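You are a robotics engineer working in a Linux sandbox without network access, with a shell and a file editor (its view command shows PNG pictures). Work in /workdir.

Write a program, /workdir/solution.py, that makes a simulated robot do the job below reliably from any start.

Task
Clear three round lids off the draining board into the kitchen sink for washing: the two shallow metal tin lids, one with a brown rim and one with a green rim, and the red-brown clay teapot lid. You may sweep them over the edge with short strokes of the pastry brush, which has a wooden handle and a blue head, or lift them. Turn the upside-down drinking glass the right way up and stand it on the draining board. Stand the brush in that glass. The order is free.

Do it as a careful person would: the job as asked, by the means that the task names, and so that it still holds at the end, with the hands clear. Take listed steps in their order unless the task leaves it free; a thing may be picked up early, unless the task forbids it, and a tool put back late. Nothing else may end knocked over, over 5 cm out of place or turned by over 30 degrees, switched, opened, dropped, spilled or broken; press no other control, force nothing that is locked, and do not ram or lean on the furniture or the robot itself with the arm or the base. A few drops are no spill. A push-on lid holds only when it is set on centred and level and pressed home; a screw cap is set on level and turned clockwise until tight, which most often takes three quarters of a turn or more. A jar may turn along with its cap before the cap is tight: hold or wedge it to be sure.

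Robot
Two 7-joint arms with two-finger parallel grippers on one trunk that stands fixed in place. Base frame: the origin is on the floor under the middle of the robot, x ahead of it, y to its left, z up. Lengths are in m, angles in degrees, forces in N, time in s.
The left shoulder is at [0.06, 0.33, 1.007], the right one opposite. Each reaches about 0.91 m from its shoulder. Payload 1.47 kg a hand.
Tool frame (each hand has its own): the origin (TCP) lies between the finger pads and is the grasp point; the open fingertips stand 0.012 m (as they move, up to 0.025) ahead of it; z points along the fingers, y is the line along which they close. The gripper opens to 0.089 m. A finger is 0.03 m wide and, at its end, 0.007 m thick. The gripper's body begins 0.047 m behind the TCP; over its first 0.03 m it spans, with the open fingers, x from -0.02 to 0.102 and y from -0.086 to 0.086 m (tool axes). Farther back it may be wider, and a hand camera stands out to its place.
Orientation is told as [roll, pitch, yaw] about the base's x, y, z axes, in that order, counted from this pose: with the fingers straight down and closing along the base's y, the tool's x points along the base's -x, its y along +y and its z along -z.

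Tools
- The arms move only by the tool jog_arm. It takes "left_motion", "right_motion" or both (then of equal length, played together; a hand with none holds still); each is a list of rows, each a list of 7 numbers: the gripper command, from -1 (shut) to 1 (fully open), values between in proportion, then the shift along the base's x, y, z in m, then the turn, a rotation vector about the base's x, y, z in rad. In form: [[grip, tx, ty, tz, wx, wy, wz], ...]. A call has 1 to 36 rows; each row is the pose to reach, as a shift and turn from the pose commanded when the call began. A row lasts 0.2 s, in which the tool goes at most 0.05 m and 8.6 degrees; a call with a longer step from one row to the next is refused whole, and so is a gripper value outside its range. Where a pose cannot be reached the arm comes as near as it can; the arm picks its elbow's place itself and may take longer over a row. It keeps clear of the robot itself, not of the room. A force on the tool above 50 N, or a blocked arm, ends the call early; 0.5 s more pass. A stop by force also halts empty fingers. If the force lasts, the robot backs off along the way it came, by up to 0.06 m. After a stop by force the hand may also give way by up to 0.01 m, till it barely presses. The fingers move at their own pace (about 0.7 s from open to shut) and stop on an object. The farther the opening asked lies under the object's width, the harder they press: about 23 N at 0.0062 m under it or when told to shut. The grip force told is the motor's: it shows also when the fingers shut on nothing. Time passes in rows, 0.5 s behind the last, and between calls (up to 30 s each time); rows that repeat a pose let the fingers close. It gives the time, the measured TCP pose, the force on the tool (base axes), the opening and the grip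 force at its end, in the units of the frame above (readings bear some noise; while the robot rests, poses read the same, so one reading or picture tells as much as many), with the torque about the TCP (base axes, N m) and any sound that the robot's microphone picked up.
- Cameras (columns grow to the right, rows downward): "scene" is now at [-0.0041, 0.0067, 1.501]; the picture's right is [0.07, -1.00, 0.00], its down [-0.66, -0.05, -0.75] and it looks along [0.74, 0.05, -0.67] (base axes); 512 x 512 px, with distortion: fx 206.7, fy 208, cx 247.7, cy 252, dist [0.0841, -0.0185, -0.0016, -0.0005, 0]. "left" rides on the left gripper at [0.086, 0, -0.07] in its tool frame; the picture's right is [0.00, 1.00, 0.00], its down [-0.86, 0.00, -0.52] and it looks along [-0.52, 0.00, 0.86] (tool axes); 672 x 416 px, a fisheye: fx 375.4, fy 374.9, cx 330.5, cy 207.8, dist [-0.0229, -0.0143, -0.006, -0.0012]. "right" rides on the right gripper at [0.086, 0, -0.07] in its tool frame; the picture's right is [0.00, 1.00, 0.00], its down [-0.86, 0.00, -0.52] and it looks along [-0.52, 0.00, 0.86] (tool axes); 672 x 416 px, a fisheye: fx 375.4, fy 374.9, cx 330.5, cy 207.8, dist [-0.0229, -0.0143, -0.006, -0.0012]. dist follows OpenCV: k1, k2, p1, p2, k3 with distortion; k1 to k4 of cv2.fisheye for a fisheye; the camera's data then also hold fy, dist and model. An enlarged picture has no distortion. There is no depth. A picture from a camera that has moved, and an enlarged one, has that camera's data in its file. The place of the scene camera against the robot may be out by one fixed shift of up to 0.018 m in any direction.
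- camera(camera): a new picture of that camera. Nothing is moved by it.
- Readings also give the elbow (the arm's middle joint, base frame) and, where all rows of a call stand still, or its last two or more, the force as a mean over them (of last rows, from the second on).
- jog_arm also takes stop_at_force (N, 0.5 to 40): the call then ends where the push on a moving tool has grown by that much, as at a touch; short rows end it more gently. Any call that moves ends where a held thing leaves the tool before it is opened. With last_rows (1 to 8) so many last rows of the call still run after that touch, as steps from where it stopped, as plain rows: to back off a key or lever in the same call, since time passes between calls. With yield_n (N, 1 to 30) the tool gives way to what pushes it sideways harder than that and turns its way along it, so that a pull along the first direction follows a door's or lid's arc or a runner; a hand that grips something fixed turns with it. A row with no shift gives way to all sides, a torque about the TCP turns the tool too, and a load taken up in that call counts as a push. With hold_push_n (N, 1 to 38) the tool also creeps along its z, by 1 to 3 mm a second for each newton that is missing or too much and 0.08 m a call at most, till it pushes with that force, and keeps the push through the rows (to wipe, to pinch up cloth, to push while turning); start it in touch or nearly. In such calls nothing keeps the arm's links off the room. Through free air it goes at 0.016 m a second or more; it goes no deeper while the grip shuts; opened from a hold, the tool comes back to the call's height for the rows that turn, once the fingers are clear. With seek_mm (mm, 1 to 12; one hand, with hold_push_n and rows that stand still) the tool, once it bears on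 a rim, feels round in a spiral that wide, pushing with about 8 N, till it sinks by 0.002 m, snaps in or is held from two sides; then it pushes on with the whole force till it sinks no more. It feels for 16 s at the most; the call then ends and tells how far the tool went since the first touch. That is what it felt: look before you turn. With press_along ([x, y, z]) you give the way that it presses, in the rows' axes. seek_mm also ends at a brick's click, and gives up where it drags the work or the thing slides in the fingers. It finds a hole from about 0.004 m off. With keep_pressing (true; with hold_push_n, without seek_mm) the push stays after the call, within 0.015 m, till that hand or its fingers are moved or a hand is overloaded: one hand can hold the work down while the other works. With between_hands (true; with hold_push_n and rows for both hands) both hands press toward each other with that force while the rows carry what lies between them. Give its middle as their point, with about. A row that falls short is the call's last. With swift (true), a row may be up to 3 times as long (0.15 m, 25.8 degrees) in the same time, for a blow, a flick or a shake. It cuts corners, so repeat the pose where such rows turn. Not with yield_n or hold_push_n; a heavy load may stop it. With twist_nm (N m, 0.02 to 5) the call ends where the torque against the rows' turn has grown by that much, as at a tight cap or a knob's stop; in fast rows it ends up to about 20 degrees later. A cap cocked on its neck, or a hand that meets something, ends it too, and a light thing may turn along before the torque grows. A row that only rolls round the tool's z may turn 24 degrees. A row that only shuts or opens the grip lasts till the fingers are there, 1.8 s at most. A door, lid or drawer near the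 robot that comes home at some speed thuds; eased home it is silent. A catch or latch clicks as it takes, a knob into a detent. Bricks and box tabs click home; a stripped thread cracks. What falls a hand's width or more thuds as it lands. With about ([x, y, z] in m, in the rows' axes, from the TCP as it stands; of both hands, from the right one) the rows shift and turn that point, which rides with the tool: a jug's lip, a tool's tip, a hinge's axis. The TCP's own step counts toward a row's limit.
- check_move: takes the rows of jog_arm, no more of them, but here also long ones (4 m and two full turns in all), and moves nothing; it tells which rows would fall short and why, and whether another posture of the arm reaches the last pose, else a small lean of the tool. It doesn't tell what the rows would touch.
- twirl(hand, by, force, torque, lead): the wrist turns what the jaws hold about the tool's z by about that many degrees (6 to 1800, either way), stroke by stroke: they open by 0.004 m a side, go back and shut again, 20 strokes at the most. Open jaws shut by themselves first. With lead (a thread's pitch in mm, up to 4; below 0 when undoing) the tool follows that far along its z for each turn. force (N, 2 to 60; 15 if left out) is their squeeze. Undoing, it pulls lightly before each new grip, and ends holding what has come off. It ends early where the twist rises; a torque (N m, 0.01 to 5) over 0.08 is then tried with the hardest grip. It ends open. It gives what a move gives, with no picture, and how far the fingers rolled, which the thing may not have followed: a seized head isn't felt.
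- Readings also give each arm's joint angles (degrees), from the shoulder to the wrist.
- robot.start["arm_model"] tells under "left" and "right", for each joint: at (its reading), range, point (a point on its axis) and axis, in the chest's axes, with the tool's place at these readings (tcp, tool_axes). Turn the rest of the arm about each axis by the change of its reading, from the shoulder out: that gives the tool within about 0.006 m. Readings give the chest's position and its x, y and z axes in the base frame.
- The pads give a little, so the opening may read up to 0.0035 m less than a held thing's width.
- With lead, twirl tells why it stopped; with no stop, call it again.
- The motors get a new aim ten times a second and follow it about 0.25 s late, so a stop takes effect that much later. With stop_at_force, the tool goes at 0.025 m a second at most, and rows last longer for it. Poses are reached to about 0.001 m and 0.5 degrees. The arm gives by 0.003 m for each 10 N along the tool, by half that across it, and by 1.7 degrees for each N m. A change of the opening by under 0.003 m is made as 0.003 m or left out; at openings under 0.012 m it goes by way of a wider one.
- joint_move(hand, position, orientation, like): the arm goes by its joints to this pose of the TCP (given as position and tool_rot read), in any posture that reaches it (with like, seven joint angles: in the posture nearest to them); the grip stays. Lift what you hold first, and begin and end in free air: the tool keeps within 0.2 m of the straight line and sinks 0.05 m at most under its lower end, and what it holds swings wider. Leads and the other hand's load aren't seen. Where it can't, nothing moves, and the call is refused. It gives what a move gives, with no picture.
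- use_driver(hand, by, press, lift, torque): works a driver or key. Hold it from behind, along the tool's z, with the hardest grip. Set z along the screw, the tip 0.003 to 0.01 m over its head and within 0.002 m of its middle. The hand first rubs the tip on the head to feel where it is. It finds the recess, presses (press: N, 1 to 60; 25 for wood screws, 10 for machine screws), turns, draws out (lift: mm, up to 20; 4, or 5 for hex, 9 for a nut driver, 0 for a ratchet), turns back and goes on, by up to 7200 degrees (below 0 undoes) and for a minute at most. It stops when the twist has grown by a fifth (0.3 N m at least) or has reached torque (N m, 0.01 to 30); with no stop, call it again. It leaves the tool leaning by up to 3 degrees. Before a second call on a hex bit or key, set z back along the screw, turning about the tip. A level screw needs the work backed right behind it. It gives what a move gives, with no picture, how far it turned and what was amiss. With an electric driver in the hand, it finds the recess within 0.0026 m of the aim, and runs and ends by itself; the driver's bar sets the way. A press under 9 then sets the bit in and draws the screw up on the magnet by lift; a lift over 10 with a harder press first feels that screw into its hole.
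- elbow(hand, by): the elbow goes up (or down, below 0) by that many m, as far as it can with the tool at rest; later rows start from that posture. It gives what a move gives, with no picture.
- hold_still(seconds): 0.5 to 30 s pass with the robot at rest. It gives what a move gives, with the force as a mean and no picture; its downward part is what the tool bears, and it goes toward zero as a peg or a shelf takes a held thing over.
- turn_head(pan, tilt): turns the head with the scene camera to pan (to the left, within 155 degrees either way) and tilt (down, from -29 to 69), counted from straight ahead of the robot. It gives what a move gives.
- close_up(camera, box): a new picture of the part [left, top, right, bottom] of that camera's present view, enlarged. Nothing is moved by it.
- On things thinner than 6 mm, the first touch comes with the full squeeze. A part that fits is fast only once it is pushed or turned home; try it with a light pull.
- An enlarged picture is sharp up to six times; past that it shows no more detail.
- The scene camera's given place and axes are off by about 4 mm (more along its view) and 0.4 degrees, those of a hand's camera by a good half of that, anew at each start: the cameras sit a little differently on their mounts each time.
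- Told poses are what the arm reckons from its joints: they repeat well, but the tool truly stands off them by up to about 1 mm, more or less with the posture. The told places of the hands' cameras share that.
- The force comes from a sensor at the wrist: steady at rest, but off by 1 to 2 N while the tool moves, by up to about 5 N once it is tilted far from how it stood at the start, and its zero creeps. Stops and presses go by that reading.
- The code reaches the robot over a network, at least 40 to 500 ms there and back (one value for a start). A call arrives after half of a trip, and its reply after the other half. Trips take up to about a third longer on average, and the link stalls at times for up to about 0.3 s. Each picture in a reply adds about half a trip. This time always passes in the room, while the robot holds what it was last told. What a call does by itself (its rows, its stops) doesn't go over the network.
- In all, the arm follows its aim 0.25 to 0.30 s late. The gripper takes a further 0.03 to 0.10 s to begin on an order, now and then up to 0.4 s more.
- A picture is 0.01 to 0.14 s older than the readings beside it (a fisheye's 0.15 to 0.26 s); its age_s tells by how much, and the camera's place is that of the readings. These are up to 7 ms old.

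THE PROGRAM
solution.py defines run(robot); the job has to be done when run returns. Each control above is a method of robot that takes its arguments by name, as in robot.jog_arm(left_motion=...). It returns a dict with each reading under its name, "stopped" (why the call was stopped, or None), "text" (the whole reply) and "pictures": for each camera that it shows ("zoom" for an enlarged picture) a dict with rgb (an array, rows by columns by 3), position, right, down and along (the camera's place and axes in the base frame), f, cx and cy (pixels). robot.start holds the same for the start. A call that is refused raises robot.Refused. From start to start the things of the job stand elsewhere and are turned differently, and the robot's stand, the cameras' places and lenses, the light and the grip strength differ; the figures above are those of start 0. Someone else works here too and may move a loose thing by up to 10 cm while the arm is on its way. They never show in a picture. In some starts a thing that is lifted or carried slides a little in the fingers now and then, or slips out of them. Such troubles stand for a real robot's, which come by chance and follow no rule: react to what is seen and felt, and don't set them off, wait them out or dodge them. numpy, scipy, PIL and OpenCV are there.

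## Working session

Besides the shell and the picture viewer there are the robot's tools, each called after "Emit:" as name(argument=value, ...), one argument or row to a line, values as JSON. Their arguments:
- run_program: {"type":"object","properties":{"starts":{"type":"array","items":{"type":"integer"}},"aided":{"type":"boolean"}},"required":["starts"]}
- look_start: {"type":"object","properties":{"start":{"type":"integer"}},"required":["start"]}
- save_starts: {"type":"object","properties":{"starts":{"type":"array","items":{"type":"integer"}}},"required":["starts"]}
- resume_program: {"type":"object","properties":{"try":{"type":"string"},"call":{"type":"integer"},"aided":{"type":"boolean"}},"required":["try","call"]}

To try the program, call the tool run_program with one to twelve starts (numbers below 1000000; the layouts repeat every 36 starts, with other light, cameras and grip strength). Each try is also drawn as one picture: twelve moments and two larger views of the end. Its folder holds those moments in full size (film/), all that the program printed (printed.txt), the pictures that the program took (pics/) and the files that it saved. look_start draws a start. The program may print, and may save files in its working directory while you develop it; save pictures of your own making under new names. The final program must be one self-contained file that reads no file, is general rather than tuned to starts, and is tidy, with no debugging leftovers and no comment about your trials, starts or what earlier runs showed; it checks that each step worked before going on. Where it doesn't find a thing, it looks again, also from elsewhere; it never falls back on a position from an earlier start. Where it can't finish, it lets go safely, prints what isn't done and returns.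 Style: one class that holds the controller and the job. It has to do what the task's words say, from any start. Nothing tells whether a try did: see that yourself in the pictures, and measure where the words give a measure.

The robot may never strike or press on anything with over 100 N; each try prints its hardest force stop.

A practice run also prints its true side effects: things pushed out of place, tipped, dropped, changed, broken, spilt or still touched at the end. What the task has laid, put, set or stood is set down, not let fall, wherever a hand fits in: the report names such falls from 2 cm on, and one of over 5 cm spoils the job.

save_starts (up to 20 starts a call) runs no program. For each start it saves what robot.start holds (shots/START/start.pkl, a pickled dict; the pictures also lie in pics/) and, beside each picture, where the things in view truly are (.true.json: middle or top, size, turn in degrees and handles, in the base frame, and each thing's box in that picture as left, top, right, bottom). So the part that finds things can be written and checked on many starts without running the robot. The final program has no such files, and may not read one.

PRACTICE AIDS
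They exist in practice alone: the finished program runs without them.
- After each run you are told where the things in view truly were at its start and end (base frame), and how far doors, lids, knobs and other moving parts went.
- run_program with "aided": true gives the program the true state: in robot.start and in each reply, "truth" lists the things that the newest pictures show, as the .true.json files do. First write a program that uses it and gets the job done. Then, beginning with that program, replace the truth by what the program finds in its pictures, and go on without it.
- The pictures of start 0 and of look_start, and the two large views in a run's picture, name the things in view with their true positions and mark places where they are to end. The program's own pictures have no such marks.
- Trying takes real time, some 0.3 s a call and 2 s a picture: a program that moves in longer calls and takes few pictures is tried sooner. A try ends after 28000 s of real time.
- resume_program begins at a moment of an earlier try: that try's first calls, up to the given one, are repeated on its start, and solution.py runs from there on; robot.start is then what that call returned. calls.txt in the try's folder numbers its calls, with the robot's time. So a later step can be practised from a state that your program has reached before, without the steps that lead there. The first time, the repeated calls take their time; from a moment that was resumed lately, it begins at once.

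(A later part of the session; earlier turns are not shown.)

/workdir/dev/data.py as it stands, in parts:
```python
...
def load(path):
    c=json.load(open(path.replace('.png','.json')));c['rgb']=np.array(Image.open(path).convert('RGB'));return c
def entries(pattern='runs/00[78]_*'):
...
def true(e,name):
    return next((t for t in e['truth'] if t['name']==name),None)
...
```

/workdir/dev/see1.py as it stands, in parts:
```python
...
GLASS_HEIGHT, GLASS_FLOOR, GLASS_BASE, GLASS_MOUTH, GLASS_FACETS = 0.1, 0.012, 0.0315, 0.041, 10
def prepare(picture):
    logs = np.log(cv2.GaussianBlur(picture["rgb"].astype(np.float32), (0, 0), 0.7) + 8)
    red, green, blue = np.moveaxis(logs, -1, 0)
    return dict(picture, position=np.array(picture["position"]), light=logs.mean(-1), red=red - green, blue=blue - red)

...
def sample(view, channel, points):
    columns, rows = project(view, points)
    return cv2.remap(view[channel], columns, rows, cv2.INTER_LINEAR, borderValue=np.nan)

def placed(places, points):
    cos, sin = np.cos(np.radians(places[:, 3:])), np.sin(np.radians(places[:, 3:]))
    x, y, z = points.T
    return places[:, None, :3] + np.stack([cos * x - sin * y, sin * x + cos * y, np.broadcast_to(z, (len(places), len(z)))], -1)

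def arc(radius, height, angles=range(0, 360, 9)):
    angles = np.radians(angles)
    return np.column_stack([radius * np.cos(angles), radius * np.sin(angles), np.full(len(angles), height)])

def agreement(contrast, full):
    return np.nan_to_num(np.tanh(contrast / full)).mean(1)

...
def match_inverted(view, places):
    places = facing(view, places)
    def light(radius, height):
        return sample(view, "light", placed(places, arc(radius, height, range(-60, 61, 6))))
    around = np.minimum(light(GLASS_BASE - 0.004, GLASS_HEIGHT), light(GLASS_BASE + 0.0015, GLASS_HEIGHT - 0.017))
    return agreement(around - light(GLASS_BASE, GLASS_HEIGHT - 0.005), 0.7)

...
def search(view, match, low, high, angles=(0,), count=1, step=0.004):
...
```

View /workdir/tmp/m.png

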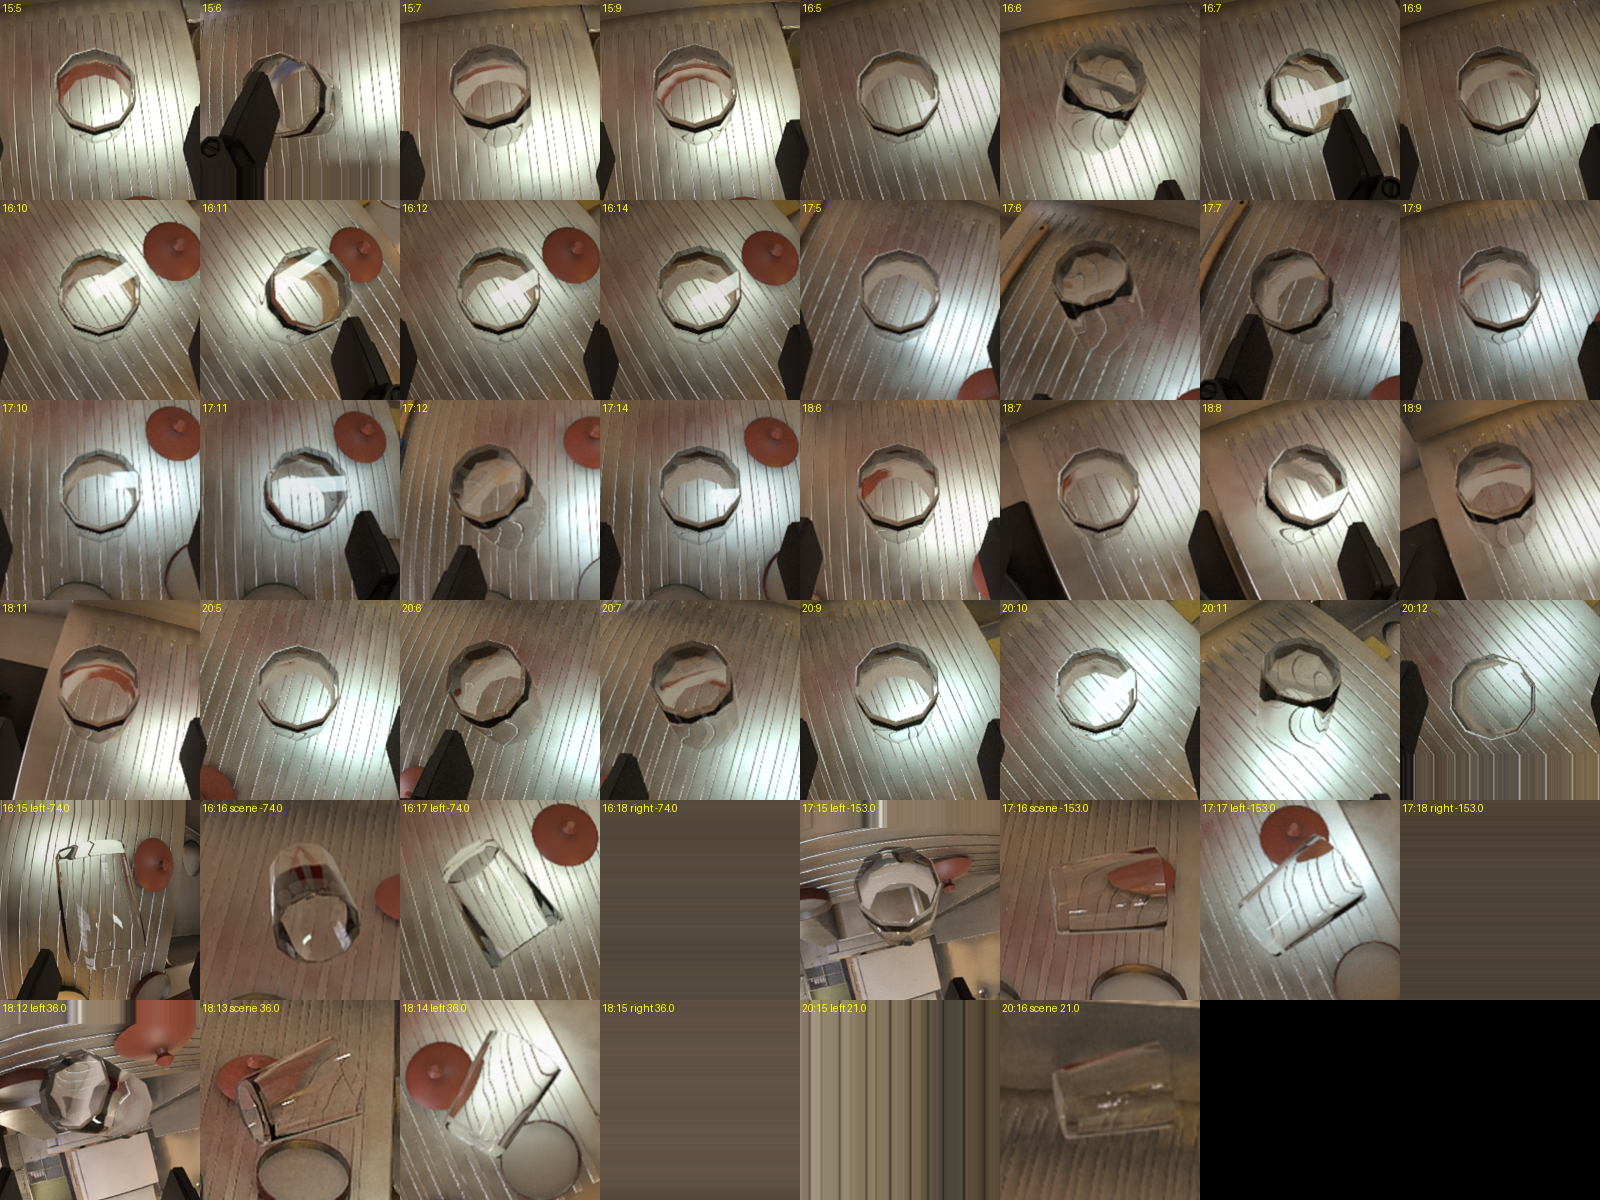

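```bash
cd /workdir && cat > dev/eval3.py <<'EOF'
import sys,time;sys.path.insert(0,'/workdir/dev')
from data import *;import see1 as S
from see1 import *
np.set_printoptions(precision=4,suppress=True,linewidth=160)
E=[e for e in entries('runs/00[789]*') if e['camera']!='scene' and e['tag'] in('glass','near glass','overview') and true(e,'drinking glass') and true(e,'drinking glass')['tilt']>170 and not (e['tag']=='overview' and e['camera']=='right')]
E=E[8:]
def mk(d,full,mode,wb):
    def m(view,places):
        def light(radius):
            angles = np.arange(6, 360, 12)
            return sample(view, "light", placed(places, arc(radius * np.cos(np.radians(18)) / np.cos(np.radians(angles % 36 - 18)), GLASS_HEIGHT, angles)))
        if mode==0: c=abs(light(GLASS_BASE + d) - light(GLASS_BASE - d))
        if mode==1: c=light(GLASS_BASE + d+.001) - light(GLASS_BASE - d)
        if mode==2:
            a,b,o=light(GLASS_BASE + d) , light(GLASS_BASE - d),light(GLASS_BASE);c=np.maximum(abs(a-o),abs(b-o))
        return (agreement(c, full)+wb*match_inverted(view,places))/(1+wb) if wb else agreement(c, full)
    return m
V=[S.prepare(load(e['path'])) for e in E]
for args in ((.0012,.25,0,0),(.0015,.2,2,0),(.0015,.2,2,.5),(.0012,.25,0,.5)):
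    m=mk(*args);R=[];bad=[];t0=time.time()
    for e,v in zip(E,V):
        t=true(e,'drinking glass');c=np.array([*t['centre'][:2],.852])
        F=S.search(v,m,c-(.0813,.0807,0),c+(.08,.08,0),angles=np.arange(-18,18,9.),step=.002,count=2)
        sc,q=F[0];er=q[:2]-c[:2];da=(q[3]-t['yaw']-90+18)%36-18
        if np.linalg.norm(er)>.006: bad.append((e['run'][9:],e['i'],round(sc,2),er.round(3).tolist()))
        else: R.append([sc,F[1][0],sc-F[1][0],*er,da])
    R=np.array(R);print(args,len(R),'t',round((time.time()-t0)/len(E),2),'\n mean',R.mean(0),'\n min',R.min(0),'\n max',R.max(0),'\n',bad)
EOF
python3 dev/eval3.py
```

```text
(0.0012, 0.25, 0, 0) 46 t 0.05 
 mean [ 0.8541  0.5597  0.2944 -0.0003  0.0014  0.0033] 
 min [  0.6682   0.4359   0.1373  -0.0058  -0.0017 -10.75  ] 
 max [ 0.9263  0.668   0.3946  0.0045  0.0053 14.83  ] 
 [('15', 2, 0.71, [-0.004, 0.006]), ('16', 6, 0.7, [-0.005, 0.005]), ('16', 7, 0.82, [-0.003, 0.005]), ('17', 7, 0.84, [-0.003, -0.007]), ('17', 12, 0.82, [-0.005, -0.004]), ('18', 8, 0.91, [-0.001, 0.006])]
(0.0015, 0.2, 2, 0) 48 t 0.08 
 mean [ 0.9112  0.6414  0.2698 -0.0003  0.0013 -0.2883] 
 min [  0.7707   0.5158   0.1555  -0.0048  -0.0014 -18.    ] 
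 max [ 0.9653  0.7496  0.3815  0.0052  0.0056 17.08  ] 
 [('15', 2, 0.76, [-0.007, 0.002]), ('16', 6, 0.77, [-0.006, 0.005]), ('17', 12, 0.89, [-0.005, -0.004]), ('18', 8, 0.96, [-0.002, 0.006])]
(0.0015, 0.2, 2, 0.5) 52 t 0.15 
 mean [ 0.8256  0.4043  0.4213 -0.0014  0.0018 -1.4387] 
 min [  0.6329   0.3272   0.1983  -0.0045  -0.0027 -17.66  ] 
 max [ 0.9317  0.4747  0.5473  0.0047  0.0053 17.17  ] 
 []
(0.0012, 0.25, 0, 0.5) 52 t 0.12 
 mean [ 0.7582  0.3524  0.4057 -0.0014  0.0017  0.3267] 
 min [  0.5748   0.2858   0.1956  -0.0046  -0.0035 -16.67  ] 
 max [ 0.8918  0.4248  0.5216  0.0042  0.0055 17.75  ] 
 []
```

```bash
cd /workdir && sed -i '/^for args in/,$d' dev/eval3.py && cat >> dev/eval3.py <<'EOF'
m=mk(.0015,.2,2,.5);m2=mk(.0008,.6,0,0)
for e,v in zip(E,V):
    t=true(e,'drinking glass');c=np.array([*t['centre'][:2],.852])
    sc,q=S.search(v,m,c-(.0813,.0807,0),c+(.08,.08,0),angles=np.arange(-18,18,9.),step=.002)[0]
    s2,q2=S.search(v,m2,q[:3]-(.003,.003,0),q[:3]+(.0035,.0035,0),angles=np.arange(-18,18,3.),step=.001)[0]
    A=np.array([v['right'],v['down']])
    if e['run'][9:] in('16','17','18','9','20'): print(e['run'][9:],e['i'],e['tag'][:4],v['age_s'],round(sc,2),(A@(q[:3]-c)*1e3).round(1),round((q[3]-t['yaw']-90+18)%36-18),'|',round(s2,2),(A@(q2[:3]-c)*1e3).round(1),round((q2[3]-t['yaw']-90+18)%36-18),t['yaw'])
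EOF
python3 dev/eval3.py
```

```text
9 10 glas 0.236 0.87 [-1.8  1.2] 0 | 0.54 [-1.9  4.4] -7 -90.0
16 2 over 0.191 0.81 [-1.9  3.9] -1 | 0.52 [-0.9  5.1] 2 -90.0
16 4 glas 0.207 0.82 [-1.5  3.8] 8 | 0.57 [-1.7  0.7] 1 -90.0
16 5 near 0.185 0.82 [-1.5  2.9] -18 | 0.57 [-0.9  0.5] -4 -106.0
16 6 near 0.202 0.63 [-2.5  4.7] -16 | 0.41 [-0.2  6.7] -4 -106.0
16 7 near 0.183 0.9 [-4.6  3.1] 17 | 0.59 [-3.5  4. ] -4 -106.0
16 9 glas 0.182 0.84 [-1.7  4. ] -3 | 0.58 [-0.3  0.5] 2 -106.0
16 10 near 0.207 0.83 [-0.8  2.8] 4 | 0.59 [-2.4  3.9] -1 -122.0
16 11 near 0.178 0.85 [-2.9  2.9] -2 | 0.59 [-5.5  5.6] -6 -122.0
16 12 near 0.176 0.89 [-1.3  3.1] 4 | 0.64 [-1.2  5.1] 2 -122.0
16 14 glas 0.182 0.92 [-1.6  3.5] 0 | 0.63 [-1.5  5.5] -16 -122.0
17 2 over 0.201 0.78 [-0.6  3.9] -2 | 0.43 [-0.5  5.4] 0 -90.0
17 4 glas 0.192 0.85 [-0.3  2. ] -9 | 0.5 [-0.6  5.3] -4 -90.0
17 5 near 0.205 0.85 [-0.3  1.5] 1 | 0.57 [-0.2  1.1] -1 -70.0
17 6 near 0.217 0.79 [0.4 0.9] -1 | 0.54 [0.  1.2] 0 -70.0
17 7 near 0.219 0.87 [2.1 2. ] 16 | 0.52 [1.6 2.7] 17 -70.0
17 9 glas 0.217 0.86 [-0.6  1.5] -10 | 0.54 [-0.4  5.1] -5 -70.0
17 10 near 0.206 0.84 [-0.2  1.2] -17 | 0.57 [-0.5  3.3] 1 -56.0
17 11 near 0.195 0.87 [-2.3  0.9] -17 | 0.67 [-4.   3.4] -4 -56.0
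17 12 near 0.194 0.77 [2.6 2.8] 0 | 0.51 [3.6 5.6] 14 -56.0
17 14 glas 0.193 0.87 [0.  1.9] -15 | 0.63 [0.1 4.9] 2 -56.0
18 2 over 0.255 0.78 [-0.4  2.1] -3 | 0.44 [0.4 3.1] -3 -90.0
18 4 glas 0.235 0.86 [-0.8  0.3] -7 | 0.52 [-0.4  3.5] 2 -90.0
18 6 glas 0.24 0.87 [-1.5  0.6] -17 | 0.55 [-1.6  3.5] -4 -131.0
18 7 near 0.245 0.82 [-1.5 -0.1] -15 | 0.55 [-0.5 -0.4] 16 -149.0
18 8 near 0.243 0.93 [-3.6  1.3] 6 | 0.6 [-3.7  3.3] -1 -149.0
18 9 near 0.233 0.83 [-0.7  1.6] 15 | 0.48 [-0.3  2.5] 8 -149.0
18 11 glas 0.246 0.84 [-1.3  1. ] -16 | 0.51 [-1.   4.3] -4 -149.0
20 2 over 0.211 0.8 [-3.3  0.1] -1 | 0.5 [-2.2  1.2] -1 -90.0
20 4 glas 0.181 0.84 [-3.3  1.2] 10 | 0.6 [-3.3  4.4] -3 -90.0
20 5 near 0.209 0.8 [-2.3 -0.3] -7 | 0.56 [-2.3  2.3] 0 -75.0
20 6 near 0.186 0.9 [-0.2  0.5] 3 | 0.65 [0.9 0.7] 1 -75.0
20 7 near 0.207 0.8 [-0.2  3.2] -14 | 0.48 [-0.1  3.2] 6 -75.0
20 9 glas 0.184 0.92 [-3.   0.6] 10 | 0.6 [-2.7  3.6] -2 -75.0
20 10 near 0.185 0.84 [-4.   1.1] 0 | 0.57 [-2.2  2.3] 16 -95.0
20 11 near 0.199 0.73 [-1.9  0.1] -13 | 0.49 [-2.6  4.1] 7 -95.0
20 12 near 0.208 0.65 [-4.2 -2.4] 3 | 0.58 [-3.6 -1.4] -2 -95.0
20 14 glas 0.21 0.84 [-4.   1.1] 7 | 0.6 [-3.4  3.8] -2 -95.0
```

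```bash
cd /workdir && sed -i '/^m=mk/,$d' dev/eval3.py && cat >> dev/eval3.py <<'EOF'
def deca(radius,z):
    angles = np.arange(4.5, 360, 9)
    return arc(radius * np.cos(np.radians(18)) / np.cos(np.radians(angles % 36 - 18)), z, angles)
def mk2(R,zb,zl,d,f1,f2):
    def m(view,places):
        def light(r,z): return sample(view,"light",placed(places,deca(r,z)))
        rim=placed(places,deca(R,.1));out=(rim-places[:,None,:3])[...,:2]/R;to=view['position']-rim
        near=np.sum(out*to[...,:2],-1)/to[...,2]>.1
        band=np.minimum(light(R-.0015,.1),light(R+.001,zl))-light(R+.0005,zb)
        line=np.maximum(light(R,.1),light(R+d,.1))-light(R-d,.1)
        return agreement(np.where(near,band/f1,line/f2),1)
    return m
for args in ((.0315,.0955,.085,.0015,.8,.3),(.0315,.096,.086,.002,.8,.3),(.032,.0955,.085,.002,.8,.3),(.0325,.0955,.085,.002,.8,.4),(.032,.0945,.084,.002,1.2,.5)):
    m=mk2(*args);R=[];bad=[];t0=time.time()
    for e,v in zip(E,V):
        t=true(e,'drinking glass');c=np.array([*t['centre'][:2],.852]);A=np.array([v['right'],v['down']])
        F=S.search(v,m,c-(.0813,.0807,0),c+(.08,.08,0),angles=np.arange(-18,18,9.),step=.002,count=2)
        sc,q=F[0];er=A@(q[:3]-c)*1e3;da=(q[3]-t['yaw']-90+18)%36-18
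        if np.linalg.norm(er)>7: bad.append((e['run'][9:],e['i'],round(sc,2),er.round(0).tolist()))
        else: R.append([sc,F[1][0],sc-F[1][0],*er,da])
    R=np.array(R);print(args,len(R),'t',round((time.time()-t0)/len(E),2),'\n mean',R.mean(0),'sd',R.std(0)[3:],'\n min',R.min(0),'\n max',R.max(0),'\n',bad)
EOF
python3 dev/eval3.py
```

```text
(0.0315, 0.0955, 0.085, 0.0015, 0.8, 0.3) 50 t 0.22 
 mean [ 0.5332  0.3305  0.2027 -1.339   2.1648 -1.3942] sd [1.8829 2.3168 4.5665] 
 min [  0.3602   0.204    0.0087  -6.0214  -3.2742 -12.75  ] 
 max [ 0.7847  0.3981  0.4435  3.6518  5.5286 16.92  ] 
 [('15', 9, 0.46, [1.0, 13.0]), ('18', 11, 0.52, [-4.0, 14.0])]
(0.0315, 0.096, 0.086, 0.002, 0.8, 0.3) 49 t 0.22 
 mean [ 0.5655  0.3534  0.2121 -1.2661  2.075  -1.9953] sd [1.7366 2.3853 3.5706] 
 min [  0.3851   0.2709   0.0124  -4.7966  -4.1236 -10.17  ] 
 max [0.8117 0.4046 0.481  3.6182 5.7642 8.58  ] 
 [('15', 5, 0.67, [-4.0, 6.0]), ('15', 9, 0.5, [1.0, 13.0]), ('18', 11, 0.56, [-4.0, 13.0])]
(0.032, 0.0955, 0.085, 0.002, 0.8, 0.3) 51 t 0.22 
 mean [ 0.6525  0.3546  0.2978 -1.4619  2.138  -0.4786] sd [1.6591 1.8601 5.2442] 
 min [  0.407    0.2627   0.0812  -4.6287  -2.4118 -11.25  ] 
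 max [ 0.8574  0.4475  0.5009  2.542   6.552  16.92  ] 
 [('2', 10, 0.38, [-13.0, 56.0])]
(0.0325, 0.0955, 0.085, 0.002, 0.8, 0.4) 52 t 0.22 
 mean [ 0.6446  0.3186  0.326  -1.2954  1.9464 -1.3937] sd [1.5328 1.7892 4.3875] 
 min [  0.43     0.2179   0.1496  -4.4187  -2.4229 -10.75  ] 
 max [ 0.8091  0.3911  0.4797  2.542   6.4688 17.08  ] 
 []
(0.032, 0.0945, 0.084, 0.002, 1.2, 0.5) 51 t 0.23 
 mean [ 0.5234  0.2904  0.233  -1.3644  2.1375 -0.2775] sd [1.6545 2.0145 4.1834] 
 min [  0.3303   0.185    0.0623  -4.655   -2.7694 -11.16  ] 
 max [0.7535 0.3739 0.4425 2.3947 6.552  9.5   ] 
 [('2', 10, 0.33, [71.0, 73.0])]
```

```bash
cd /workdir && sed -i '/^for args in/,$d' dev/eval3.py && cat >> dev/eval3.py <<'EOF'
def mk3(R,d,w,f):
    def m(view,places):
        def light(r,z): return sample(view,"light",placed(places,deca(r,z)))
        rim=placed(places,deca(R,.1));out=(rim-places[:,None,:3])[...,:2]/R;to=view['position']-rim
        near=np.sum(out*to[...,:2],-1)/to[...,2]>.1
        a,o,b=light(R+d,.1),light(R,.1),light(R-d,.1)
        edge=agreement(np.maximum(abs(a-o),abs(b-o)),f)
        band=np.minimum(b,light(R+.001,.085))-light(R+.0005,.0955)
        return (w*edge+agreement(np.where(near,band/.8,(np.maximum(a,o)-b)/.4),1))/(1+w)
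    return m
for args in ((.0325,.002,1,.2),(.032,.002,1,.2),(.032,.0015,1,.2),(.0325,.002,2,.25)):
    m=mk3(*args);R=[];bad=[];t0=time.time()
    for e,v in zip(E,V):
        t=true(e,'drinking glass');c=np.array([*t['centre'][:2],.852]);A=np.array([v['right'],v['down']])
        F=S.search(v,m,c-(.0813,.0807,0),c+(.08,.08,0),angles=np.arange(-18,18,9.),step=.002,count=2)
        sc,q=F[0];er=A@(q[:3]-c)*1e3;da=(q[3]-t['yaw']-90+18)%36-18
        if np.linalg.norm(er)>7: bad.append((e['run'][9:],e['i'],round(sc,2),er.round(0).tolist()))
        else: R.append([sc,F[1][0],sc-F[1][0],*er,da])
    R=np.array(R);print(args,len(R),'t',round((time.time()-t0)/len(E),2),'\n mean',R.mean(0),'sd',R.std(0)[3:],'\n min',R.min(0),'\n max',R.max(0),'\n',bad)
EOF
python3 dev/eval3.py
```

```text
(0.0325, 0.002, 1, 0.2) 52 t 0.22 
 mean [ 0.7787  0.4522  0.3266 -1.1672  1.9321 -0.7117] sd [1.5592 1.7198 5.1491] 
 min [  0.613    0.3646   0.1787  -4.3512  -1.6107 -18.    ] 
 max [ 0.8893  0.5224  0.4413  2.5301  6.1492 15.91  ] 
 []
(0.032, 0.002, 1, 0.2) 52 t 0.23 
 mean [ 0.7393  0.4554  0.2838 -1.2524  1.9336 -0.8554] sd [1.6103 1.9847 5.6779] 
 min [  0.5729   0.3605   0.1297  -4.655   -2.7694 -18.    ] 
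 max [ 0.8717  0.5207  0.3955  2.3947  5.5558 17.08  ] 
 []
(0.032, 0.0015, 1, 0.2) 52 t 0.24 
 mean [ 0.6982  0.4213  0.277  -1.0032  1.7482  0.2506] sd [1.589  2.0245 4.1438] 
 min [ 0.5197  0.3149  0.1346 -4.445  -2.4606 -7.33  ] 
 max [ 0.8668  0.502   0.43    2.2804  6.542  12.42  ] 
 []
(0.0325, 0.002, 2, 0.25) 52 t 0.24 
 mean [ 0.8022  0.4755  0.3267 -1.1132  1.7382 -1.3313] sd [1.5862 1.7598 4.5692] 
 min [  0.6387   0.3591   0.1922  -4.1801  -2.5546 -17.5   ] 
 max [ 0.9053  0.572   0.4375  2.5301  6.1492 13.75  ] 
 []
```

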